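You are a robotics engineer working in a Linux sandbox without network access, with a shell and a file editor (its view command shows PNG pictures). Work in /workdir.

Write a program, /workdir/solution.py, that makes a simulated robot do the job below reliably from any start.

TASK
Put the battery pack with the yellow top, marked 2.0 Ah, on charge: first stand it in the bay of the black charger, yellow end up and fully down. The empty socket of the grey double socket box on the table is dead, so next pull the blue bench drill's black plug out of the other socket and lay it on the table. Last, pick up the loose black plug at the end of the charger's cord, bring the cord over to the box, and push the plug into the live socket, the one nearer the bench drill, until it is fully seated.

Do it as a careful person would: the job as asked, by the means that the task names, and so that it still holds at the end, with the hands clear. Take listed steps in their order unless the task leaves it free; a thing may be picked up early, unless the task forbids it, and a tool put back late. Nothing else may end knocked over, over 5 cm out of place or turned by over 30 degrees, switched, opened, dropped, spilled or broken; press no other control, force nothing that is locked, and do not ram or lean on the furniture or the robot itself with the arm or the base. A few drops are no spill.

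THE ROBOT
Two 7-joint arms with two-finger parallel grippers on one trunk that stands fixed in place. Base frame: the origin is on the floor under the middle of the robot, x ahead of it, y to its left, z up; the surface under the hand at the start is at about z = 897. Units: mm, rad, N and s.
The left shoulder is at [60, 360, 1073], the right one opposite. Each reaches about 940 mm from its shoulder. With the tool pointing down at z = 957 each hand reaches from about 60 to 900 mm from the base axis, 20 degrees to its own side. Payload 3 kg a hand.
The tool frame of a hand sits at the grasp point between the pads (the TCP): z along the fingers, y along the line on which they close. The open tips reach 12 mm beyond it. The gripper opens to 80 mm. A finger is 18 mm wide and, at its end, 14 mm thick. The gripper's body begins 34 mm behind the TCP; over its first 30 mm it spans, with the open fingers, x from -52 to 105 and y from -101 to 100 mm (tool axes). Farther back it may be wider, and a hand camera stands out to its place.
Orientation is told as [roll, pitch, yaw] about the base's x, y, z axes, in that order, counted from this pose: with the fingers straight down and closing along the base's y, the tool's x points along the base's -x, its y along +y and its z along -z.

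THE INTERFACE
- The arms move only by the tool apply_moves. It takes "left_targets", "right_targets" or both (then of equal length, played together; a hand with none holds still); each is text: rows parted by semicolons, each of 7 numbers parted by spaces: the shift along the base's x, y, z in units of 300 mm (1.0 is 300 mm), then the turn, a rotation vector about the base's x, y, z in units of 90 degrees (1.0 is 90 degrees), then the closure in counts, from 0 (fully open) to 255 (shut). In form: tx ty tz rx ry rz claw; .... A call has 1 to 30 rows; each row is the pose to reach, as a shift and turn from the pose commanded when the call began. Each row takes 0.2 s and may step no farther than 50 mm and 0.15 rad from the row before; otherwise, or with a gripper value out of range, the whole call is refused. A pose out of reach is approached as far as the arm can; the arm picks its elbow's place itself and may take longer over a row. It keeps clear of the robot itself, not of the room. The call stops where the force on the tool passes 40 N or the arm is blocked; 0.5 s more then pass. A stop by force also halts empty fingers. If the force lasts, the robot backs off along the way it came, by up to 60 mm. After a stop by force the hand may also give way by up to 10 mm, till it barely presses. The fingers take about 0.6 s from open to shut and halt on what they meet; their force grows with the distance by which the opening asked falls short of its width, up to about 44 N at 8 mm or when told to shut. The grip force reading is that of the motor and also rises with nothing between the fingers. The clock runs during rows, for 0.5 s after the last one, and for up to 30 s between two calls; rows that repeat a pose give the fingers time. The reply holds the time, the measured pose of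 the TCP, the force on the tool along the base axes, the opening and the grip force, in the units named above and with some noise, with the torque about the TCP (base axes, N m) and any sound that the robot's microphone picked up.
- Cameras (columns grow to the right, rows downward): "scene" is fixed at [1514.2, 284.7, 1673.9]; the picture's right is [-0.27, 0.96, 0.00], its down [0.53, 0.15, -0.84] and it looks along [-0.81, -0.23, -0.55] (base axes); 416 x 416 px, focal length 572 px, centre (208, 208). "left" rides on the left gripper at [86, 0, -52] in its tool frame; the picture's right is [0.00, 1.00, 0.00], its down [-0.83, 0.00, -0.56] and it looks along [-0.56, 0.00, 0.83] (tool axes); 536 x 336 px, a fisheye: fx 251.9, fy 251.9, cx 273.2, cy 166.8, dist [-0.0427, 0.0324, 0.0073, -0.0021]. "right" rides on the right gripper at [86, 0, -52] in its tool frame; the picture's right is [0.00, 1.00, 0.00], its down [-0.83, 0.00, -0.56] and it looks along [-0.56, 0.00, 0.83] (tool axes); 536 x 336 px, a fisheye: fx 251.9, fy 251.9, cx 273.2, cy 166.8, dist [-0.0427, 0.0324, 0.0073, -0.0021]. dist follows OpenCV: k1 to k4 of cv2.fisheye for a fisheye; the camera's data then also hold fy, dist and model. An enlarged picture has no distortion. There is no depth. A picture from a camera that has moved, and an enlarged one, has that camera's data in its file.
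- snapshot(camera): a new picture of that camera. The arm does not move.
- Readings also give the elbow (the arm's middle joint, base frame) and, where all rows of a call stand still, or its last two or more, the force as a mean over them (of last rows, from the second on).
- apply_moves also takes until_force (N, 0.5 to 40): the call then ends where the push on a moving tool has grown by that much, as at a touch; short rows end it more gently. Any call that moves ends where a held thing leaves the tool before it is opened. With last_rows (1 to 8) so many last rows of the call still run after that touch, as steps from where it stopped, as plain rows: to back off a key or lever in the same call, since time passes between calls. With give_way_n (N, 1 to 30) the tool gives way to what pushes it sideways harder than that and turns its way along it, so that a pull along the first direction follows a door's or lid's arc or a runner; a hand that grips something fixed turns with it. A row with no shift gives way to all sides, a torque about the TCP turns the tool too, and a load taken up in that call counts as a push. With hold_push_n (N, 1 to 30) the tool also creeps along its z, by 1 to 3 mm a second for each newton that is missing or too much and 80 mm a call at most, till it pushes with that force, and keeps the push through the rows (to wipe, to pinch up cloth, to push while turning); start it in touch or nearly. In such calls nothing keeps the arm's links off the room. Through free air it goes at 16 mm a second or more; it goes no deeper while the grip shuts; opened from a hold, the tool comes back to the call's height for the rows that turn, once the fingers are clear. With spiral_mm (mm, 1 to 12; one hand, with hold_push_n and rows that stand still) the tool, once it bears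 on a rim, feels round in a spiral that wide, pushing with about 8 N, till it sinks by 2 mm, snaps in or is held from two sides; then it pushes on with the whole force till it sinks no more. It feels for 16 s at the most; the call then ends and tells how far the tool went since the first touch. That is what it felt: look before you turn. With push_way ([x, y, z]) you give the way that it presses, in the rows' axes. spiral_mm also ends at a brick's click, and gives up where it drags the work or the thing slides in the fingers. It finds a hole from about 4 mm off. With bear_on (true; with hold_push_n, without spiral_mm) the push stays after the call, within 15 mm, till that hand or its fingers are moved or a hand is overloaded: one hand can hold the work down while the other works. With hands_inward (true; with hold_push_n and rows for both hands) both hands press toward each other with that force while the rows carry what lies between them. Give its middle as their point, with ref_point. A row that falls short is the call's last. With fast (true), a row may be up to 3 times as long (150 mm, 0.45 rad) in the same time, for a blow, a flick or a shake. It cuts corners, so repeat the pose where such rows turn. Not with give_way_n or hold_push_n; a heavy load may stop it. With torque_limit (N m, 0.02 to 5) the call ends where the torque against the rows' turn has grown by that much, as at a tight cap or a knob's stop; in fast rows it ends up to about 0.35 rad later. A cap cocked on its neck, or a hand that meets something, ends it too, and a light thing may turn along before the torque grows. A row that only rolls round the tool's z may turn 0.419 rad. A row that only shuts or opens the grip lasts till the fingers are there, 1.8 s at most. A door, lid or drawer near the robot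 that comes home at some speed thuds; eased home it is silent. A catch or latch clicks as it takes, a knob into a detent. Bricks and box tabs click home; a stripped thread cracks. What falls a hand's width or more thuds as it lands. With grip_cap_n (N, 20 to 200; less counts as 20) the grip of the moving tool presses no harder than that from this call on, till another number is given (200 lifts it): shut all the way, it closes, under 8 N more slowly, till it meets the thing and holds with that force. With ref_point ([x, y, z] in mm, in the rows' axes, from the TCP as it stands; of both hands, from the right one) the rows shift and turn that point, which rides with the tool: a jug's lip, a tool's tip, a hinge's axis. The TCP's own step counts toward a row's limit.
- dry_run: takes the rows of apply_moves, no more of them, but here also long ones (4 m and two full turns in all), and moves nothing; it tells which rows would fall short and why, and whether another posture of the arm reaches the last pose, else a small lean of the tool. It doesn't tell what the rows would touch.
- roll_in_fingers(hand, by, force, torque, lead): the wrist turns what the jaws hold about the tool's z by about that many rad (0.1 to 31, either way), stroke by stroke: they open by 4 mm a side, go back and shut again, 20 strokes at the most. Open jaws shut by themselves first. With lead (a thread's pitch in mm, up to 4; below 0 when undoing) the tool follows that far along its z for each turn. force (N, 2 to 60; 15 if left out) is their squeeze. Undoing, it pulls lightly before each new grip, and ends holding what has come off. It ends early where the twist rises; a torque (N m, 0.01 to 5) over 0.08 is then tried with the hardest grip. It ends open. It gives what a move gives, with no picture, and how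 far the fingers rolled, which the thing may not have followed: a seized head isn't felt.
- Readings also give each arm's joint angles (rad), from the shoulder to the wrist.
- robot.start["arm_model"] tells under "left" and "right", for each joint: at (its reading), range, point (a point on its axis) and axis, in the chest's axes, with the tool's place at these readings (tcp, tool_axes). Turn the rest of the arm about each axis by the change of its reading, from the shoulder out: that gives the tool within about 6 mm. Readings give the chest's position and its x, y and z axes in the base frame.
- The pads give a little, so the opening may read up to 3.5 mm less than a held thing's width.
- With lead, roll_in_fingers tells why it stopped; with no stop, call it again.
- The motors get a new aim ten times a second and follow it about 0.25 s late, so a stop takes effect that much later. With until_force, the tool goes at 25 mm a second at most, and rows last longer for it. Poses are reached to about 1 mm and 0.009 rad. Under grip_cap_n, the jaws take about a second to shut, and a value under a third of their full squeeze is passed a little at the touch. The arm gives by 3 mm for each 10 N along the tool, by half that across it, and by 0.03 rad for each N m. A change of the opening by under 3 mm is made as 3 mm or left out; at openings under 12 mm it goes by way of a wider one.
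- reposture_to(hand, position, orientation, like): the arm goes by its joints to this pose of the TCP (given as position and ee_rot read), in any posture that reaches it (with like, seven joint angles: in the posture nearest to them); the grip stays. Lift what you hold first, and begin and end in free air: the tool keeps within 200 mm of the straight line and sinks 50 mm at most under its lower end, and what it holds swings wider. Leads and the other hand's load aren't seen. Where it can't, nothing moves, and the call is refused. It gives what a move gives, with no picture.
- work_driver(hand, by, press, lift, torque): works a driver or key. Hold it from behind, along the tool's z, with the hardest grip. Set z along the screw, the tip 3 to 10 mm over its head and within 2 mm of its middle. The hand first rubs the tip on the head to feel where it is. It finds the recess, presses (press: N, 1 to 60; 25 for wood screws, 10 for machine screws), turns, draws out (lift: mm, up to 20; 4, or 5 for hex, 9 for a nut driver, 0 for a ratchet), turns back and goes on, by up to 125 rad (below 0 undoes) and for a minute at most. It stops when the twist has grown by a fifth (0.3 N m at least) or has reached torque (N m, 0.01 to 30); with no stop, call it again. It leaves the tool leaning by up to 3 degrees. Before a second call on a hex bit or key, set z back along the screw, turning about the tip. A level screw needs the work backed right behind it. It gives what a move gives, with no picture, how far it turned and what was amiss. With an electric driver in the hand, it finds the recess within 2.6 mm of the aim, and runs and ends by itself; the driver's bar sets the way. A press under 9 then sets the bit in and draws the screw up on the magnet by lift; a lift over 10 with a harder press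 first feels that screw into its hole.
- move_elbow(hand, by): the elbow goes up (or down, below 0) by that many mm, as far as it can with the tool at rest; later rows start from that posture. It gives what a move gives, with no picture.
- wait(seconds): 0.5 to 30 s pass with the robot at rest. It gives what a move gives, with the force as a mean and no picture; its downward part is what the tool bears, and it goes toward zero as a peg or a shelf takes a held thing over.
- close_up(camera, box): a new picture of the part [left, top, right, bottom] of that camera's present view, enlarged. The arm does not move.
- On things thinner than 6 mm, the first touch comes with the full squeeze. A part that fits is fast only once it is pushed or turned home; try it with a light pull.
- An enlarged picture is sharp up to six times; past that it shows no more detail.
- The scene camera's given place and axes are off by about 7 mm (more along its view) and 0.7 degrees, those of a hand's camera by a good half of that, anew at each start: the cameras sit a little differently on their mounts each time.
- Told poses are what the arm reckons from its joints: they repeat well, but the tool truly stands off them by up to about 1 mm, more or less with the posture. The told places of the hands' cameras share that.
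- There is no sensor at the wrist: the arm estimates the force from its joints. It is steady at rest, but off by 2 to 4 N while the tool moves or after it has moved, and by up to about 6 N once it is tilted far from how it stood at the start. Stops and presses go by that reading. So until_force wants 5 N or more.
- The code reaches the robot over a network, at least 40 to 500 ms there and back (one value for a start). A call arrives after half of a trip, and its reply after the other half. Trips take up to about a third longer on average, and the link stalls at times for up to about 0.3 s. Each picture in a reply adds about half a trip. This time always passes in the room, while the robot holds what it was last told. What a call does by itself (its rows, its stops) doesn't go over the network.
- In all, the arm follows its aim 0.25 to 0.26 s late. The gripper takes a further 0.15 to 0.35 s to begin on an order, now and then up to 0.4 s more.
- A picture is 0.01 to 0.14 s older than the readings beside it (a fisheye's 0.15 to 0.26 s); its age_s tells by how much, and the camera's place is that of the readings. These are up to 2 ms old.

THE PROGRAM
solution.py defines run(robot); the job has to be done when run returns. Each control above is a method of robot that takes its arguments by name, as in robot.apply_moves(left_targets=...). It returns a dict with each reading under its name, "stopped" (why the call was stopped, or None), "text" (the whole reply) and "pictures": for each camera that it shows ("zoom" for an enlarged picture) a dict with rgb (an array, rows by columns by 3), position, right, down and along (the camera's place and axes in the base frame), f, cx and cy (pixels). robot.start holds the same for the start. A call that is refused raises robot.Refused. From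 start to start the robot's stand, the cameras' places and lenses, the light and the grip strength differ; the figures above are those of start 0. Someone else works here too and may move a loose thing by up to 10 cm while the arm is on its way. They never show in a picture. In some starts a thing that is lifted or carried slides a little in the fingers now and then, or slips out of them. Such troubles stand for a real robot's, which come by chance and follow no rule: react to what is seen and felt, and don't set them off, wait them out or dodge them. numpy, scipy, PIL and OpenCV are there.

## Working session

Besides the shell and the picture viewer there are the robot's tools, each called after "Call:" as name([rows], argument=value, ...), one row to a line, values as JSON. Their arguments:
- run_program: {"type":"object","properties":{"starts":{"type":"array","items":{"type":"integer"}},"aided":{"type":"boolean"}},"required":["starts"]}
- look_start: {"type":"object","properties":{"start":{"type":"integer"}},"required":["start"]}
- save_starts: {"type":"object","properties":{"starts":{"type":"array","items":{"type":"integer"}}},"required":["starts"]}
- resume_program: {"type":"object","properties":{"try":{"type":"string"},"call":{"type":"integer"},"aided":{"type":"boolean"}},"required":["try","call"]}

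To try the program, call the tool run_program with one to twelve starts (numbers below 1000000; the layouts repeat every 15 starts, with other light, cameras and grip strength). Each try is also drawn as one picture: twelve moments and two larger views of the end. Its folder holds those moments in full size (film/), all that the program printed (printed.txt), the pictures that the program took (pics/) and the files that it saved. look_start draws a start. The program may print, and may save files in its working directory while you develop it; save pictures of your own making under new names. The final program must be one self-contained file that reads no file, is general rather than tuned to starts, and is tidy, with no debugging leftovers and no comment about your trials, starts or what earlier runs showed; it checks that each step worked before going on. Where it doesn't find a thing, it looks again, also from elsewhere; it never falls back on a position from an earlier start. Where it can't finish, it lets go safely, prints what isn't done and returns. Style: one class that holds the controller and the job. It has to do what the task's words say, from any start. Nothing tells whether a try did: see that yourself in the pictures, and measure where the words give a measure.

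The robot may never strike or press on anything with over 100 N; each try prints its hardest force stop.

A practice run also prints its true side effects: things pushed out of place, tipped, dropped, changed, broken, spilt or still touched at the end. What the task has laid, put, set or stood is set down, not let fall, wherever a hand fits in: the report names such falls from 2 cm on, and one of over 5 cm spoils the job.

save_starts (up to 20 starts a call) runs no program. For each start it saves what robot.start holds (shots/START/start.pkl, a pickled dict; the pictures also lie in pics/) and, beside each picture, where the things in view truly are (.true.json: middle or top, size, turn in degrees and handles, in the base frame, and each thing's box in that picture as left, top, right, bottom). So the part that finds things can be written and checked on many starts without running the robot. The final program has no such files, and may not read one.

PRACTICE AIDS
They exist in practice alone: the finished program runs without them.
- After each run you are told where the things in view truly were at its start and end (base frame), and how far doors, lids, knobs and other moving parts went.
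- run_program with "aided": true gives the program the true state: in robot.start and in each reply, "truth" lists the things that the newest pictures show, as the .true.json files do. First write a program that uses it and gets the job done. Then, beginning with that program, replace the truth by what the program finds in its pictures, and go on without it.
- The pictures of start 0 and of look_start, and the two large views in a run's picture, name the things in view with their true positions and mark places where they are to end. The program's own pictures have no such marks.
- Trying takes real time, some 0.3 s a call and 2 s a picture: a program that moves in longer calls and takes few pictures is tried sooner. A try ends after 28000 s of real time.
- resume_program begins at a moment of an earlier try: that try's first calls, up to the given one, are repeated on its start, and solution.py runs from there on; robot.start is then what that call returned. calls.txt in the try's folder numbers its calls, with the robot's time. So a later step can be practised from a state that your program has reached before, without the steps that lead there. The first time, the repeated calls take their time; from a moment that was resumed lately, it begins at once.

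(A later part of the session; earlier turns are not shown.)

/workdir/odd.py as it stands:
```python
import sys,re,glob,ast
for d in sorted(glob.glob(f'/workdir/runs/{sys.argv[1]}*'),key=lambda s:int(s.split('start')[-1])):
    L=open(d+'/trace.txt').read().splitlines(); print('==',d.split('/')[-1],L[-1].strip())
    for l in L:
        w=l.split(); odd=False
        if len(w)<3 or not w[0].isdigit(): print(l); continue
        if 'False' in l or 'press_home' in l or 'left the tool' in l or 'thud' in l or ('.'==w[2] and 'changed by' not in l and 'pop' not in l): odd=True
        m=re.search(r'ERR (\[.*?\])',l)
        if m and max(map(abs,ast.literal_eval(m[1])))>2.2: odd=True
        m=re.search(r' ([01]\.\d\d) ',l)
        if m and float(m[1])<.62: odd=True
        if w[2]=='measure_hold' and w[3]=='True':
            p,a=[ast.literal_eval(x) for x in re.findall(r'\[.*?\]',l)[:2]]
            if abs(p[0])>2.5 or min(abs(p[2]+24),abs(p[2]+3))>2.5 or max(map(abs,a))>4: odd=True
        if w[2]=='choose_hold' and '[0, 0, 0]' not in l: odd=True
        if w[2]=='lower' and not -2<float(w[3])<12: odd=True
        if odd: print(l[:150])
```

```bash
cd /workdir && wc main.py && sed -n 1,330p main.py
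```

```text
 1017  5981 52043 main.py
"""Puts the battery pack on charge: pack into the bay, drill's plug out, charger's plug in.

Lengths are in mm and angles in rad. A pose is a 4 x 4 matrix in the base frame. The axes of a
hand are those of the base when its fingers point down and close along y; its camera is then on
the -x side. The axes of a thing have z up and its cord or its terminals on the -x side.
"""
from contextlib import suppress
from itertools import product
from types import SimpleNamespace

import cv2
import numpy as np
from numpy.linalg import inv, norm
from scipy import ndimage
from scipy.optimize import least_squares
from scipy.spatial.transform import Rotation

HANDS = ('left', 'right')
SIDE = {'left': 1, 'right': -1}
TABLE = 897.0                           # nominal height; the socket's plate gives the real one
SAFE = {'left': 185, 'right': 135}      # height over the table at which an empty hand travels
CARRY = 72                              # height over the table of a carried thing's lowest point
PLATE = 53.5                            # height of the sockets' plates over the table
SOCKET_PITCH = 120
PIN_PITCH = 19
PIN_TIPS = 32                           # from the middle of a plug's body to the tips of its pins
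BAY_FLOOR = 21
PALM = 34                               # from the grasp point back to the gripper's body
STEEPEST_LEAN = 0.9                     # beyond it the forearm comes down to the table
TRIES = 10

# Places (x, y to the hand's own side) from which a hand looks over the table.
LOOKOUTS = {'left': ((480, 260), (400, 330), (560, 130), (380, 120)),
            'right': ((530, 160), (430, 100), (560, 20), (450, 280))}
# Camera stands round a point: bearing, distance back, height, and the hand's yaw and pitch.
CALIBRATION_STANDS = ((0, 280, 200, 0, -0.2), (0, 160, 160, -1.1, 0), (-0.5, 140, 130, -1, -0.5),
                      (0.5, 140, 130, 1, -0.5), (0, 150, 160, 1.1, 0))
INSPECTION_STANDS = ((-0.9, 140, 175, -0.9, 0), (0, 60, 195, 0, 0), (0.9, 140, 175, 0.9, 0))

# How far a pose may differ from a guess: shifts along, then turns about, the thing's own axes.
FREE = np.array([8, 8, 8, 0.3, 0.3, 0.3])
FLAT = np.array([10, 10, 0.3, 0.002, 0.002, 0.15])
SAME = np.array([2, 2, 0.3, 0.01, 0.01, 0.05])


class ChargingJob:
    """The controller of both arms, what it sees, and the three steps of the job."""

    def __init__(self, robot):
        self.robot = robot
        self.readings = robot.start
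        self.random = np.random.default_rng(0)
        self.table = TABLE
        self.claw = {hand: 0 for hand in HANDS}
        self.aim = {hand: self.tool(hand)[:3, 3] for hand in HANDS}
        self.mount = {hand: np.eye(4) for hand in HANDS}
        self.camera = {hand: inv(self.tool(hand)) @ self.told_pose(robot.start['pictures'][hand])
                       for hand in HANDS}
        self.wood = {hand: self.table_colour(hand) for hand in HANDS}
        self.overview = {}              # each hand's latest wide picture
        self.dead_socket = self.live_socket = self.seat = None

        self.battery = self.thing(
            'battery pack', 'left', blob=(16, 65, 75), trust=0.52, foot=46, grip_at=18, opening=80,
            widths={0: 56, 1: 48, 2: 56, 3: 48},
            rests=[(0, 0)] + [(np.pi / 2, quarter * np.pi / 2) for quarter in range(4)],
            parts=[('yellow', self.block((47.8, 55.8, 33), (0, 0, 29.5), 6.2)),
                   ('dark', self.block((45, 53, 62), (0, 0, -15), 3))])
        self.charger = self.thing(
            'charger', 'left', blob=(45, 115, 35), trust=0.55, foot=0,
            parts=[('dark', self.block((100, 120, 49.5), (0, 0, 25), 3.3)),
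                   ('dark', self.block((39.4, 119, 17.5), (64.7, 0, 9), 2))])
        self.drill_plug, self.charger_plug = (self.thing(
            name, 'right', blob=(14, 40, 35), trust=0.6, foot=PIN_TIPS, grip_at=3, opening=60,
            widths={0: 36, 2: 36}, rests=[(tilt, 0) for tilt in (0, -0.2, 0.2, -0.4, 0.4)],
            parts=[('dark', self.block((39.7, 35.6, 25.7), (0, 0, 0), 6.3)),
                   ('dark', self.sleeve(-36, -15, 1, 5.6))])
            for name in ("drill's plug", "charger's plug"))

    # ------------------------------------------------------------------ the job

    def run(self):
        steps = [('stand the battery pack in the charger', self.load_battery),
                 ("pull the drill's plug and lay it on the table", self.unplug_drill),
                 ("push the charger's plug into the live socket", self.plug_in_charger)]
        try:
            self.get_bearings()
            while steps:
                steps[0][1]()
                steps.pop(0)
            print('Done: the battery pack is on charge.')
        except (RuntimeError, self.robot.Refused) as trouble:
            print(f'Stopped: {trouble}. Not done: ' + '; '.join(name for name, _ in steps) + '.')
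        for hand in HANDS:
            self.withdraw(hand)

    def get_bearings(self):
        """Finds the empty socket and calibrates both hand cameras on its holes."""
        self.park('left')
        self.dead_socket = self.find_empty_socket()
        self.calibrate('left')
        self.park('left')
        self.calibrate('right')
        self.park('right')

    def load_battery(self):
        battery = self.battery
        for _ in range(TRIES):
            self.locate(self.charger)
            self.locate(battery)
            offset = inv(self.bay()) @ battery.pose
            if norm(offset[:2, 3]) < 8 and abs(offset[2, 3]) < 5 and offset[0, 0] > 0.95:
                self.park('left')
                return
            if self.pick(battery) and not self.lower_into_bay():
                self.set_down(battery, self.charger.pose @ (-110, 180, 0, 1))
        raise RuntimeError('the battery pack did not go down into the bay')

    def bay(self):
        """The battery's pose when it stands fully down in the charger."""
        return self.charger.pose @ self.pose((0, 0, BAY_FLOOR + self.battery.foot))

    def lower_into_bay(self):
        battery, charger = self.battery, self.charger
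        for _ in range(2):
            if battery.held[2, 2] < 0.85 or not self.bring(battery, self.bay()):
                return False
            view = self.look('left', charger.pose[:3, 3], charger.radius + 20)
            view.hidden = [self.hull(view, self.place(battery.pose, battery.points))[0]]
            pose, support = self.fit(charger, [view], charger.pose, SAME)
            if support < charger.trust:
                return False
            charger.pose = pose
            if self.lower(battery, self.bay(), 10) < 5:
                self.release(battery)
                return True
            if not self.lift(battery):
                return False
        return False

    def unplug_drill(self):
        plug = self.drill_plug
        self.find_live_socket()
        self.locate(self.charger_plug, twin=plug)
        aside = self.live_socket[:3, 3] - self.dead_socket[:3, 3]
        wish = self.seat[:3, 3] - 105 * self.seat[:3, 0] + 65 * aside / norm(aside)
        for _ in range(TRIES):
            if self.pick(plug):
                self.set_down(plug, wish)
            self.locate(plug, twin=self.charger_plug)
            if self.lies_on_table(plug):
                self.measure_live_socket()
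                return
        raise RuntimeError("the drill's plug is not on the table")

    def find_live_socket(self):
        """The drill's plug shows which socket is the live one, and how a seated plug stands."""
        plug = self.drill_plug
        sockets = [self.dead_socket @ self.pose((0, side * SOCKET_PITCH, 0)) for side in (-1, 1)]
        for wide in self.overviews('right'):
            for socket in sorted(sockets, key=lambda socket: -self.sample(
                    wide, wide.dark, self.grid(socket[:3, 3] + (0, 0, 13), 16, 2)).mean()):
                plug.pose = self.raised(socket, 13)
                plug.pose, support = self.inspect(plug, plug.pose[:3, 3], wide.pose[:3, 3])
                offset = inv(socket) @ plug.pose
                if support > plug.trust and norm(offset[:3, 3] - (0, 0, 13)) < 5:
                    turn = 0 if offset[0, 0] > 0 else np.pi
                    self.live_socket = socket
                    self.seat = socket @ self.pose((0, 0, offset[2, 3]), (0, 0, turn))
                    return
        raise RuntimeError("the drill's plug was not found in the socket box")

    def lies_on_table(self, plug):
        points = self.place(plug.pose, plug.points)
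        return plug.pose[2, 3] < self.table + 38 and np.median(self.ground(points)) == self.table

    def measure_live_socket(self):
        """Measures the freed holes with the arm posed as it will be to push the plug in."""
        centre = self.live_socket[:3, 3]
        for yaw in (0, -0.7, 0.7):
            self.travel('right', self.seat @ self.pose((0, 0, 75), (0, 0, yaw)))
            holes = self.find_holes(self.look('right', centre, 45), centre, 25)
            if holes is not None and norm(holes.mean(0) - centre) < 4:
                self.seat[:2, 3] = holes.mean(0)[:2]
                return
        raise RuntimeError('the holes of the live socket are not free')

    def plug_in_charger(self):
        plug = self.charger_plug
        for _ in range(TRIES):
            self.locate(plug, twin=self.drill_plug)
            offset = inv(self.seat) @ plug.pose
            if norm(offset[:2, 3]) < 4 and offset[2, 3] < 16 and offset[2, 2] > 0.98:
                if offset[2, 3] < 1.8:
                    return
                self.press_home(plug)
            elif self.pick(plug) and not self.push_into_socket():
                self.set_down(plug, self.seat @ (-210, 70, 0, 1))
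        raise RuntimeError("the charger's plug is not fully seated")

    def push_into_socket(self):
        plug = self.charger_plug
        for second_go in (False, True):
            if not self.bring(plug, self.seat):
                return False
            short = self.lower(plug, self.seat, 10)
            if short > 16.5 and second_go and self.grips(plug):
                self.send('right', [self.tool('right')] * 3, hold_push_n=12, spiral_mm=4,
                          push_way=[0, 0, -1])
                short = (self.tool('right') @ plug.held)[2, 3] - self.seat[2, 3]
            if short <= 16.5:
                self.push_down('right', short + 22)
                self.release(plug)
                return True
            if not self.lift(plug):
                return False
        return False

    def press_home(self, plug):
        """Presses a plug that stands in its holes down with the tips of the shut fingers."""
        above = self.raised(self.seat, plug.pose[2, 3] - self.seat[2, 3] + 35)
        self.grip('right', 0)
        self.travel('right', above)
        self.push_down('right', 35)
        self.move('right', above, 10)
        self.grip('right', 80)

    # ------------------------------------------------------------------ handling things

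    def pick(self, thing):
        """Takes hold of a located thing and lifts it. False if it has to be located anew."""
        hand = thing.hand
        hold, width = self.choose_hold(thing)
        if hold is None:
            return False
        self.grip(hand, thing.opening)
        self.travel(hand, thing.pose @ hold @ self.pose((0, 0, 55)))
        if not self.still_there(thing):
            return False
        if self.move(hand, thing.pose @ hold, 6, until_force=10) and self.still_there(thing):
            self.grip(hand, 0)
            thing.width, thing.held = width, inv(hold)
            return self.lift(thing)
        self.release(thing)
        return False

    def choose_hold(self, thing):
        """The hand's pose on the thing, and the width that it grips; None if there is none.

        The hold is as square as room and reach allow, and lets the thing be stood upright.
        """
        upright = self.pose((0, 0, self.table + thing.foot))
        options = []
        for (quarter, width), lean, back in product(
                thing.widths.items(), np.radians(range(-80, 81, 5)), (0, 0.125, 0.25)):
            hold = self.pose((0, 0, thing.grip_at), (0, lean, quarter * np.pi / 2))
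            hold = hold @ self.pose((0, 0, back * width))
            tool = thing.pose @ hold
            clear_of_palm = self.place(inv(hold), thing.points)[:, 2].max() < PALM - 4
            if clear_of_palm and self.has_room(tool, thing.opening):
                cost = abs(lean) + (0, 2, 0.4, 2)[quarter] + 2 * back
                options.append((cost + 3 * (not self.has_room(upright @ hold, width)), hold, width))
        for _, hold, width in sorted(options, key=lambda option: option[0]):
            tool = thing.pose @ hold
            if self.in_reach(thing.hand, tool @ self.pose((0, 0, 55)), tool):
                return hold, width
        return None, None

    def still_there(self, thing):
        view = self.look(thing.hand, thing.pose[:3, 3], thing.radius + 10)
        pose, support = self.fit(thing, [view], thing.pose, SAME)
        if support < 0.8 * thing.trust or norm(pose[:3, 3] - thing.pose[:3, 3]) > 3:
            return False
        thing.pose = pose
        return True

    def grips(self, thing):
        """Whether the fingers still span the thing. If not, the hand opens and draws back."""
        if thing.held is None:
            return False
        thing.pose = self.tool(thing.hand) @ thing.held
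        if abs(self.readings[thing.hand + '_opening'] - thing.width) < 5:
            return True
        self.release(thing)
        return False

    def lift(self, thing):
        """Lifts the held thing straight up to the carrying height."""
        if not self.grips(thing):
            return False
        rise = max(self.table + CARRY - self.lowest(thing, thing.pose), 5)
        self.move(thing.hand, self.raised(self.tool(thing.hand), rise), np.clip(rise / 9, 4, 15))
        return self.measure_hold(thing)

    def measure_hold(self, thing):
        """Sees how the thing sits between the fingers now. False if it has slipped out."""
        if not self.grips(thing):
            return False
        view = self.look(thing.hand, thing.pose[:3, 3], thing.radius + 12)
        across = np.abs(thing.held[1, :3])
        square = np.r_[8 - 7.7 * across, 0.002 + 0.3 * across]
        pose, support = self.fit(thing, [view], thing.pose, square)
        for slack, handicap in ((square, 0), (square + FREE / 10, 0.1)):
            if support < 0.8:
                found = self.recognise(thing, [view], np.repeat(thing.pose[None], 40, 0), slack)
                if found[1] > support + handicap:
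                    pose, support = found
        if support > thing.trust:
            thing.held = inv(self.tool(thing.hand)) @ pose
        return self.grips(thing)

    def bring(self, thing, goal):
        """Carries the held thing till it hangs over its goal. False if it is lost or held amiss."""
        for _ in range(4):
            if not self.can_place(thing, goal):
                return False
            held = thing.held
            rise = self.table + CARRY - self.lowest(thing, goal)
            self.move(thing.hand, self.raised(goal @ inv(held), rise), 20)
            if not self.measure_hold(thing):
                return False
            if norm((thing.held - held) @ (0, 0, -thing.foot, 1)) < 4:
                return True
        return False

    def can_place(self, thing, goal):
        tool = goal @ inv(thing.held)
        rise = self.table + CARRY - self.lowest(thing, goal)
        return (self.has_room(self.raised(tool, 6), thing.width)
                and self.in_reach(thing.hand, self.raised(tool, rise), tool))
```

```bash
cd /workdir && python odd.py 020 2>&1 | tail -60
```

```text
 119  184.0 measure_hold False 0.82 
 119  184.0 pick False
 150  221.2 choose_hold [0.0, 0.0, 18.0] [0, 75, 0] w56
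 158  242.7 measure_hold True 0.89 [17.6, -0.1, -4.6] [0, -75, 0] ERR [-0.0, 0.4, 1.0] tilt 93 yaw 81.0
 158  242.7 lower_into_bay False
 163  251.2 measure_hold True 0.94 [17.4, 0.0, -5.3] [0, -74, 0] ERR [0.1, -0.2, 0.3] tilt 89 yaw -90.0
 196  303.1 choose_hold [4.5, -0.0, 23.4] [0, -40, 180] w56
 199  316.0 still_there True 0.81 ERR [-1.0, 0.1, -2.3] tilt 89 yaw -90.0
 204  325.8 measure_hold True 0.65 [-11.5, -0.0, -18.7] [0, -39, -180] ERR [-0.7, 0.2, -0.4] tilt 89 yaw -90.0
 204  325.8 lower_into_bay False
 209  337.3 measure_hold True 0.77 [-12.7, -0.2, -18.7] [0, -40, -180] ERR [0.8, 0.3, -1.2] tilt 1 yaw 90.0
 248  405.6 measure_hold True 0.80 [-1.3, -0.1, -18.0] [0, 2, 0] ERR [-0.3, 0.1, -0.1] tilt 0 yaw 90.0
 251  410.8 measure_hold True 0.69 [-0.5, -0.1, -17.6] [0, 0, 0] ERR [0.2, 0.0, 0.7] tilt 2 yaw 90.0
== 020_start606 269  386.3 end
  70   95.8 measure_hold True 0.78 [-0.8, -0.1, -18.6] [0, 2, 0] ERR [-0.8, 0.4, -0.6] tilt 0 yaw 90.0
  73   99.8 measure_hold True 0.73 [-0.3, -0.2, -18.3] [0, 1, 0] ERR [0.4, -0.5, 0.5] tilt 2 yaw 90.0
 142  192.8 measure_hold True 0.82 [9.5, -0.2, -16.2] [0, -7, 0] ERR [0.6, 0.1, -1.6] tilt 10 yaw -90.0
 145  195.0 measure_hold True 0.80 [9.5, -0.1, -16.8] [0, -9, 0] ERR [0.8, 0.4, -2.0] tilt 3 yaw -90.0
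 147  202.1 lower -2.5
 186  255.9    . right [525.5, -79.6, 969.3] op 25.7 the held thing left the tool; the commanded p | None
 188  261.3 measure_hold False 0.93 
 188  261.3 pick False
 215  301.2    . right [619.9, -100.6, 1003.0] op 0.0 the held thing left the tool; the commanded p | None
 217  307.9 measure_hold False 0.80 
 217  307.9 push_into_socket False
 246  353.4    . right [799.4, -139.4, 966.4] op 35.5  | snap
== 020_start707 211  380.4 end
  70  119.6 measure_hold True 0.89 [-0.5, -0.1, -18.3] [0, 1, 0] ERR [0.3, 0.1, 0.2] tilt 0 yaw 90.0
  73  124.4 measure_hold True 0.82 [-0.4, -0.3, -18.5] [0, 0, 0] ERR [0.3, -0.5, 0.0] tilt 0 yaw 90.0
 191  340.7    . right [749.9, -89.9, 966.7] op 35.7  | snap
== 020_start808 208  283.0 end
  69   88.5 measure_hold True 0.85 [-0.1, -0.0, -17.8] [0, 1, 0] ERR [-0.6, 0.0, 0.1] tilt 0 yaw 90.0
  72   92.0 measure_hold True 0.82 [0.3, -0.0, -17.8] [0, 0, 0] ERR [-0.2, 0.8, -0.3] tilt 1 yaw 90.0
 182  240.5 measure_hold True 0.82 [1.7, -0.2, -4.8] [0, -1, 0] ERR [-2.3, 1.8, -1.2] tilt 15 yaw 57.0
 188  251.6    . right [750.6, -89.5, 965.9] op 35.6  | snap
== 020_start909 248  422.7 end
  69  112.5    . left [510.6, 270.7, 1033.7] op 11.2 the held thing left the tool; the commanded p | None
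  71  119.9 measure_hold False 0.69 
  71  119.9 pick False
 104  173.2 measure_hold True 0.71 [-0.9, -0.1, -18.1] [0, 3, 0] ERR [-0.8, 0.2, 0.3] tilt 0 yaw 86.0
 107  178.0 measure_hold True 0.68 [0.1, -0.1, -18.1] [0, 1, 0] ERR [0.6, 0.7, 0.8] tilt 2 yaw 91.0
 225  383.2    . right [800.0, -139.5, 966.3] op 35.7  | snap
== 020_start1010 254  394.7 end
  68   99.3    . left [460.3, 320.0, 1018.0] op 16.5 the held thing left the tool; the commanded p | None
  70  105.8 measure_hold False 0.75 
  70  105.8 pick False
 104  155.8 measure_hold True 0.79 [0.2, -0.2, -18.3] [0, 1, 0] ERR [-0.4, 0.4, -0.0] tilt 0 yaw 90.0
 107  160.3 measure_hold True 0.71 [0.2, -0.2, -18.2] [0, 0, 0] ERR [0.5, 0.2, -0.1] tilt 1 yaw 90.0
 219  338.1 measure_hold True 0.80 [-5.2, 0.1, -15.6] [0, -1, 0] ERR [-0.8, -0.2, -1.3] tilt 27 yaw 36.0
 222  345.3 measure_hold True 0.83 [-5.4, -0.0, -21.9] [0, -3, 0] ERR [0.0, -0.6, -2.1] tilt 5 yaw -90.0
 225  347.8 measure_hold True 0.86 [-5.3, -0.1, -22.0] [0, -3, 0] ERR [0.5, -0.2, -1.9] tilt 4 yaw -90.0
 227  352.7 lower 18.8
 229  355.0 measure_hold True 0.82 [-4.4, -0.3, -23.0] [0, -6, 0] ERR [0.0, -0.1, -2.4] tilt 6 yaw -90.0
 232  357.4 measure_hold True 0.83 [-4.6, -0.3, -23.0] [0, -7, 0] ERR [-0.4, 0.4, -2.2] tilt 4 yaw -90.0
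== 020_start1111 210  325.5 end
  70  103.8 measure_hold True 0.74 [-0.5, 0.5, -17.9] [0, 1, 0] ERR [-0.9, 1.0, 0.9] tilt 0 yaw 90.0
  73  108.2 measure_hold True 0.72 [0.5, 0.7, -18.2] [0, 0, 0] ERR [-0.1, 1.0, 0.7] tilt 0 yaw 90.0
== 020_start1212 211  323.1 end
  70  101.2 measure_hold True 0.84 [-1.0, 0.6, -33.7] [0, 0, 0] ERR [-0.4, 0.3, 0.4] tilt 0 yaw 90.0
  73  105.4 measure_hold True 0.85 [-0.5, 0.6, -33.8] [0, 0, 0] ERR [-0.0, -0.1, 0.4] tilt 0 yaw 90.0
```

```bash
cd /workdir && sed -n 330,680p main.py
```

```text
                and self.in_reach(thing.hand, self.raised(tool, rise), tool))

    def lower(self, thing, goal, force):
        """Lowers the held thing onto its goal till it bears; tells how far short it stopped."""
        hand, tool = thing.hand, goal @ inv(thing.held)
        self.move(hand, self.raised(tool, self.tool(hand)[2, 3] - tool[2, 3]), 10)
        way = self.tool(hand)[2, 3] - tool[2, 3] + 12
        self.move(hand, self.raised(tool, -12), max(3, way / 23), until_force=force)
        return self.tool(hand)[2, 3] - tool[2, 3] if self.grips(thing) else np.inf

    def set_down(self, thing, wish):
        """Puts a thing, if it is still held, on a free patch of the table near the wished point."""
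        for shift in (0, 40, -40):
            if thing.held is None:
                return
            spot = self.free_spot(thing.hand, wish[:3] + (shift, 0, 0), thing.radius + 15)
            goal = self.choose_resting_pose(thing, spot)
            if goal is not None and self.bring(thing, goal):
                if self.lower(thing, goal, 8) < 10:
                    self.release(thing)
                else:
                    self.lift(thing)
        self.let_go(thing)

    def choose_resting_pose(self, thing, spot):
        """The first of the thing's ways to rest in which the hand can leave it at the spot."""
        facing = self.charger.pose if thing is self.battery else self.seat
        yaw = np.arctan2(facing[1, 0], facing[0, 0])
        for (tilt, spin), turn in product(thing.rests, np.radians((0, 30, -30, 90, -90, 180))):
            goal = self.pose(spot, (0, tilt, yaw + turn)) @ self.pose(angles=(0, 0, spin))
            goal = self.raised(goal, self.table - self.lowest(thing, goal))
            if self.can_place(thing, goal):
                return goal
        return None

    def let_go(self, thing):
        """Lowers a thing, if it is still held, onto whatever is under it, and releases it."""
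        if self.grips(thing):
            drop = self.lowest(thing, thing.pose) - self.table + 10
            self.move(thing.hand, self.raised(self.tool(thing.hand), -drop), 5, until_force=8)
            self.release(thing)

    def release(self, thing):
        """Opens the hand and draws it back along its fingers."""
        hand = thing.hand
        if thing.held is not None:
            thing.pose, thing.held = self.tool(hand) @ thing.held, None
        self.grip(hand, thing.opening)
        self.move(hand, self.tool(hand) @ self.pose((0, 0, 45)), 12)

    def withdraw(self, hand):
        """Puts down whatever the hand still holds, right where it is, and parks the hand."""
        try:
            for thing in (self.battery, self.drill_plug, self.charger_plug):
                if thing.hand == hand:
                    self.let_go(thing)
            self.park(hand)
        except self.robot.Refused as refusal:
            print(f'The {hand} hand could not be drawn back: {refusal}')

    # ------------------------------------------------------------------ room

    def ground(self, points, margin=0):
        """The height of the table, the socket box or the charger under each point."""
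        solids = [(self.charger.pose, (17, 0), (68, 60), 50)]
        if self.live_socket is not None:
            solids.append(((self.dead_socket + self.live_socket) / 2, (0, 0), (52, 128), PLATE))
        else:
            solids.append((self.dead_socket, (0, 0), (52, 188), PLATE))
        heights = np.full(points.shape[:-1], self.table)
        for pose, centre, half, top in solids:
            local = self.place(inv(pose), points)[..., :2] - centre
            over = (np.abs(local) < np.add(half, margin)).all(-1)
            heights[over] = np.maximum(heights[over], self.table + top)
        return heights

    def has_room(self, tool, opening):
        """Whether the fingers, on their way in, the gripper and the arm clear what lies below."""
        if tool[2, 2] < np.cos(STEEPEST_LEAN):
            return False
        fingers = [(x, side * (opening / 2 + y), z)
                   for x, y, z, side in product((-9, 9), (0, 14), (-12, 3, 18, PALM), (-1, 1))]
        body = list(product(np.linspace(-105, 52, 6), np.linspace(-100, 100, 7), (PALM, PALM + 30)))
        points = self.place(tool, np.array(fingers + body))
        gaps = points[:, 2] - self.ground(points, margin=2)
        return gaps[:len(fingers)].min() > 0.5 and gaps[len(fingers):].min() > 6

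    def free_spot(self, hand, wish, room):
        """The point of bare table nearest to the wished one that has that much room round it."""
        top = self.top_view(self.overview[hand], self.table)
        bare = top.seen & (top.dark < -0.2) & (top.yellow < 0)
        bare &= self.ground(top.points, margin=10) == self.table
        clearance = 2 * ndimage.distance_transform_edt(bare)
        cost = norm(top.points[..., :2] - wish[:2], axis=2) + 6 * np.maximum(room - clearance, 0)
        return top.points[np.unravel_index(cost.argmin(), cost.shape)]

    def gap(self, thing, pose, other):
        """How far the thing moves at the most from one pose to the other."""
        return norm(self.place(pose - other, thing.points), axis=1).max()

    def lowest(self, thing, pose):
        return min(self.place(pose, thing.points)[:, 2].min(), (pose @ (0, 0, -thing.foot, 1))[2])

    # ------------------------------------------------------------------ finding things

    def overviews(self, hand, near=None):
        """Wide pictures of the table: first from over the given point, then from the lookouts."""
        self.grip(hand, 80)
        for _ in range(2):
            if near is not None:
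                self.take_stand(hand, np.r_[near[:2], self.table], (0, 130, 330, 0, 0))
                yield self.look(hand)
            for x, y in LOOKOUTS[hand]:
                self.travel(hand, self.pose((x, SIDE[hand] * y, self.table + 300)))
                yield self.look(hand)

    def locate(self, thing, twin=None):
        """Measures a thing's pose, trying the likeliest places first and passing over its twin."""
        last = None if thing.pose is None else thing.pose[:3, 3]
        tried = [] if twin is None else [twin.pose[:3, 3]] * 2

        def odds(place):
            score, point = place
            score -= 0.3 * sum(norm(point[:2] - old[:2]) < 40 for old in tried)
            return score if last is None else score - norm(point[:2] - last[:2]) / 600

        for wide in self.overviews(thing.hand, last):
            places = self.blobs(wide, thing) + ([] if last is None else [(0.4, last)])
            for _, point in sorted(places, key=odds, reverse=True)[:2]:
                tried.append(point)
                pose, support = self.inspect(thing, point, wide.pose[:3, 3])
                is_twin = twin is not None and self.gap(thing, pose, twin.pose) < 45
                if support > thing.trust and not is_twin:
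                    thing.pose = pose
                    return
        raise RuntimeError(f'the {thing.name} was not found')

    def inspect(self, thing, point, eye):
        """Looks closely, from three sides, at what was seen at the point from the eye."""
        views = []
        for stand in INSPECTION_STANDS:
            self.take_stand(thing.hand, point, stand, max(1, thing.radius / 75))
            views.append(self.look(thing.hand, point, thing.radius + 40))
        turns = np.radians(np.arange(0, 360, 15))
        seeds = [self.pose((*point[:2], self.table + thing.foot), (0, 0, turn)) for turn in turns]
        if thing is self.charger:
            return self.recognise(thing, views, np.array(seeds * 4), FLAT)
        seeds += [self.pose(point, (0, 0, turn)) for turn in turns]
        for rotation in Rotation.random(250, random_state=self.random):
            along = (self.table + self.random.uniform(15, 90) - point[2]) / (eye[2] - point[2])
            seeds.append(self.pose(point + along * (eye - point), rotation.as_euler('xyz')))
        if thing.pose is not None:
            seeds += [thing.pose] * 10
        pose, support = self.recognise(thing, views, np.array(seeds), FREE)
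        if thing is self.battery:
            return self.label_to_front(pose, views), support
        return self.pins_to_ground(thing, pose, views)

    def label_to_front(self, pose, views):
        """Of the battery's two look-alike poses, the one with the printed face on the +x side."""
        def facing(option):
            view, side = option
            sight = view.pose[:3, 3] - pose[:3, 3] - 30 * pose[:3, 2] - 24 * side * pose[:3, 0]
            return side * pose[:3, 0] @ sight / norm(sight)

        view, side = max(((view, side) for view in views for side in (-1, 1)), key=facing)
        face = np.array([[(24 * side, y, z) for y in range(-19, 20)] for z in range(20, 40)])
        shade = self.sample(view, view.colour[..., 0], self.place(pose, face))
        printed = np.mean(shade < 0.6 * np.percentile(shade, 85)) > 0.1
        return pose if printed == (side > 0) else pose @ self.pose(angles=(0, 0, np.pi))

    def pins_to_ground(self, plug, pose, views):
        """A plug's outline is the same upside down: it is upright if its pins have room below."""
        flipped = pose @ self.pose(angles=(np.pi, 0, 0))
        upright, inverted = (pose, flipped) if pose[2, 2] > 0 else (flipped, pose)
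        fits = self.lowest(plug, upright) > self.table - 5
        return self.fit(plug, views, upright if fits else inverted, FREE)

    def find_empty_socket(self):
        """Searches the table, tile by tile, for a pair of holes in a plain, bright plate."""
        for wide in self.overviews('right'):
            for ahead, aside in ((300, 0), (300, 180), (300, -180), (120, 0), (120, 180)):
                tile = np.r_[wide.pose[:2, 3] + (ahead, aside), self.table + PLATE]
                holes = self.find_holes(self.look('right', tile, 150), tile, 120)
                if holes is not None:
                    holes = self.find_holes(self.look('right', holes[0], 50), holes[0], 30)
                if holes is not None:
                    x, y, _ = holes[1] - holes[0]
                    return self.pose(holes.mean(0), (0, 0, np.arctan2(-x, y)))
        raise RuntimeError('the socket box was not found')

    def find_holes(self, view, centre, half):
        """A socket's two holes on the level plane through the centre, ordered along y, or None."""
        points = self.grid(centre, half, 1 / 3)
        shade = self.sample(view, view.colour[..., 0], points)
        plate = cv2.morphologyEx(shade, cv2.MORPH_CLOSE, np.ones((31, 31), np.uint8))
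        dark = 1 - shade / np.maximum(plate, 0.05)
        dots = cv2.GaussianBlur(dark, (0, 0), 4.5) - cv2.GaussianBlur(dark, (0, 0), 10)
        peaks = [tuple(peak) for peak in np.argwhere(
            (dots == ndimage.maximum_filter(dots, 17)) & (dots > 0.04) & (plate > 0.5))]
        pairs = [(min(dots[a], dots[b]), a, b) for a in peaks for b in peaks
                 if a[::-1] < b[::-1] and abs(norm(points[a] - points[b]) - PIN_PITCH) < 2]
        for _, *pair in sorted(pairs, reverse=True)[:20]:
            gaps = [norm(points - points[peak], axis=2) for peak in pair]
            around = shade[(np.minimum(*gaps) > 5) & (np.minimum(*gaps) < 10)]
            contrast = 1 - max(shade[gap < 1.5].mean() for gap in gaps) / np.median(around)
            if contrast < max(0.15, 2 * (1 - np.percentile(around, 2) / np.median(around))):
                continue
            holes = []
            for near in (gap < 4.5 for gap in gaps):
                weight = np.clip(2 * dark[near] / np.percentile(dark[near], 90) - 0.5, 0, 1)
                holes.append(weight @ points[near] / weight.sum())
            return np.array(holes)
        return None

    def calibrate(self, hand):
        """Finds how the camera sits on its mount, and the socket's pose, from several sides."""
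        start = np.r_[np.zeros(6), self.dead_socket[:3, 3],
                      np.arctan2(self.dead_socket[1, 0], self.dead_socket[0, 0])]
        slack = np.array([4, 4, 6, 0.007, 0.007, 0.007, 50, 50, 1.5, 1])
        sightings = []

        def errors(x):
            socket = self.pose(x[6:9], (0, 0, x[9]))
            holes = self.place(socket, np.outer((-0.5, 0.5), (0, PIN_PITCH, 0)))
            found = [(x - start) / slack]
            for view, pixels in sightings:
                view.pose = view.told @ self.nudge(x[:6])
                miss = (self.project(view, holes) - pixels) / self.scale(view, x[6:9])
                found += [miss.mean(0) / 0.25, (miss[1] - miss[0]) / 0.08]
            return np.concatenate(found)

        for stand in CALIBRATION_STANDS + INSPECTION_STANDS:
            centre = self.dead_socket[:3, 3]
            self.take_stand(hand, centre, stand)
            view = self.look(hand, centre, 45)
            holes = self.find_holes(view, centre, 35)
            if holes is None:
                continue
            holes = holes[np.argsort(holes @ self.dead_socket[:3, 1])]
            sightings.append((view, self.project(view, holes)))
            x = least_squares(errors, start, x_scale=slack, loss='soft_l1', f_scale=3).x
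            self.mount[hand] = self.nudge(x[:6])
            self.dead_socket = self.pose(x[6:9], (0, 0, x[9]))
            if len(sightings) >= 5:
                self.table = x[8] - PLATE
                return
        raise RuntimeError("the empty socket's holes could not be measured")

    # ------------------------------------------------------------------ pictures

    def look(self, hand, point=None, radius=0):
        """A wide picture from the hand's camera, or an enlarged one of a ball round the point."""
        if point is None:
            picture = self.robot.snapshot(camera=hand)['pictures'][hand]
        else:
            wide = self.view(hand, self.robot.start['pictures'][hand])
            wide.pose = self.tool(hand) @ self.camera[hand] @ self.mount[hand]
            size = np.array(wide.rgb.shape[1::-1])
            half = wide.focal * np.arctan(radius / norm(point - wide.pose[:3, 3]))
            half = int(np.clip(half, 45, size.min() // 2))
            centre = np.clip(self.project(wide, point), half, size - half).astype(int)
            box = [int(edge) for edge in (*(centre - half), *(centre + half))]
            picture = self.robot.close_up(camera=hand, box=box)['pictures']['zoom']
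        view = self.view(hand, picture)
        self.classify(view, blur=0.6 if point is None else 1.5)
        if point is None:
            view.hidden = self.finger_outlines(hand, view)
            self.overview[hand] = view
        return view

    def view(self, hand, picture):
        told = self.told_pose(picture)
        return SimpleNamespace(hand=hand, rgb=picture['rgb'], told=told, hidden=[],
                               pose=told @ self.mount[hand], dist=picture.get('dist'),
                               focal=picture['f'], centre=np.array([picture['cx'], picture['cy']]))

    def table_colour(self, hand):
        view = self.view(hand, self.robot.start['pictures'][hand])
        patch = self.grid(np.r_[view.pose[:2, 3] + (130, 0), self.table], 150, 5)
        return np.median(self.sample(view, view.rgb, patch), axis=(0, 1)).astype(np.float32)

    def classify(self, view, blur):
        """Adds brightness and warmth against the table, and maps (-1 to 1) of dark and yellow."""
        rgb = cv2.GaussianBlur(view.rgb.astype(np.float32), (0, 0), blur) / self.wood[view.hand]
        rgb /= np.percentile(rgb.mean(2), 80)
        shade = rgb.mean(2)
        red, green, blue = np.log(rgb + 0.15).transpose(2, 0, 1)
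        warmth = red - blue
        dark = (0.5 - shade) / 0.15 + np.clip((-warmth - 0.08) / 0.12, -0.7, 1.2)
        view.dark = np.clip(dark, np.clip((-warmth - 0.12) / 0.1, 0, 1) - 1, 1)
        view.yellow = np.clip((green - blue - 1.5 * np.maximum(red - green, 0) - 0.15) / 0.1, -1, 1)
        view.colour = np.dstack([shade, warmth])

    def finger_outlines(self, hand, view):
        outlines = []
        for side in (-1, 1):
            inner = self.readings[hand + '_opening'] / 2
            finger = np.r_[self.block((26, 24, 1), (0, side * (inner + 6), -15), 0),
                           self.block((30, 60, 1), (0, side * (inner + 25), 30), 0)]
            outlines.append(self.hull(view, self.place(self.tool(hand), finger))[0])
        return outlines

    def top_view(self, wide, height):
        """The wide picture's maps laid onto a level plane, at 2 mm a cell."""
        points = self.grid(np.r_[wide.pose[:2, 3] + (150, 0), height], 380, 2)
        pixels = self.project(wide, points)
        seen = norm(pixels - wide.centre, axis=2) < wide.focal
        seen &= norm(points[..., :2] - (60, SIDE[wide.hand] * 250), axis=2) < 900
        seen &= (pixels > 2).all(2) & (pixels < np.array(wide.rgb.shape[1::-1]) - 2).all(2)
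        for outline in wide.hidden:
            seen &= ~self.inside(outline, pixels)
        maps = {'shade': wide.colour[..., 0], 'dark': wide.dark, 'yellow': wide.yellow}
        return SimpleNamespace(points=points, seen=seen, **{
            name: self.sample(wide, image, points) for name, image in maps.items()})

    def blobs(self, wide, thing):
        """Patches of the thing's colour and size in a wide picture, each with its score."""
        inner, outer, height = thing.blob
        top = self.top_view(wide, self.table + height)
        scores = []
        for leniency in (0, 0.5):
            mask = np.clip(getattr(top, thing.parts[0][0]) + leniency, 0, 1)
            core = self.disc_sum(mask * top.seen, inner) / inner ** 2
            ring = self.disc_sum(mask, outer + 14) - self.disc_sum(mask, outer)
            contrast = core - 1.5 * ring / ((outer + 14) ** 2 - outer ** 2)
            scores.append(ndimage.gaussian_filter(contrast, inner / 5) * (core > 0.6))
        score = np.maximum(*scores)
        peaks = (score == ndimage.maximum_filter(score, 21)) & (score > 0.25)
        return list(zip(score[peaks], top.points[peaks]))

    # ------------------------------------------------------------------ fitting shapes

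    def recognise(self, thing, views, seeds, slack):
        """The thing's pose from rough guesses, and the share of its outline that lies on edges.

        A random search moves the guesses onto the thing's colours, dropping the worst as it goes;
        the best of them are then fitted to the edges.
        """
        layers = []
        for view in views:
            for colour, points in thing.parts:
                image = np.dstack([np.sqrt(view.colour[..., 0]), view.colour[..., 1],
                                   getattr(view, colour)])
                layers.append((view, cv2.GaussianBlur(image, (0, 0), 3), colour, points))
        poses = seeds
        for turn, spread in enumerate(np.geomspace(1.2, 0.1, 16)):
            steps = self.random.normal(size=(len(poses), 10, 6)) * slack * spread
            steps[:, 0] = 0
            trials = (poses[:, None] @ self.nudge(steps)).reshape(-1, 4, 4)
            scores = sum(self.likeness(*layer, trials) for layer in layers).reshape(-1, 10)
```

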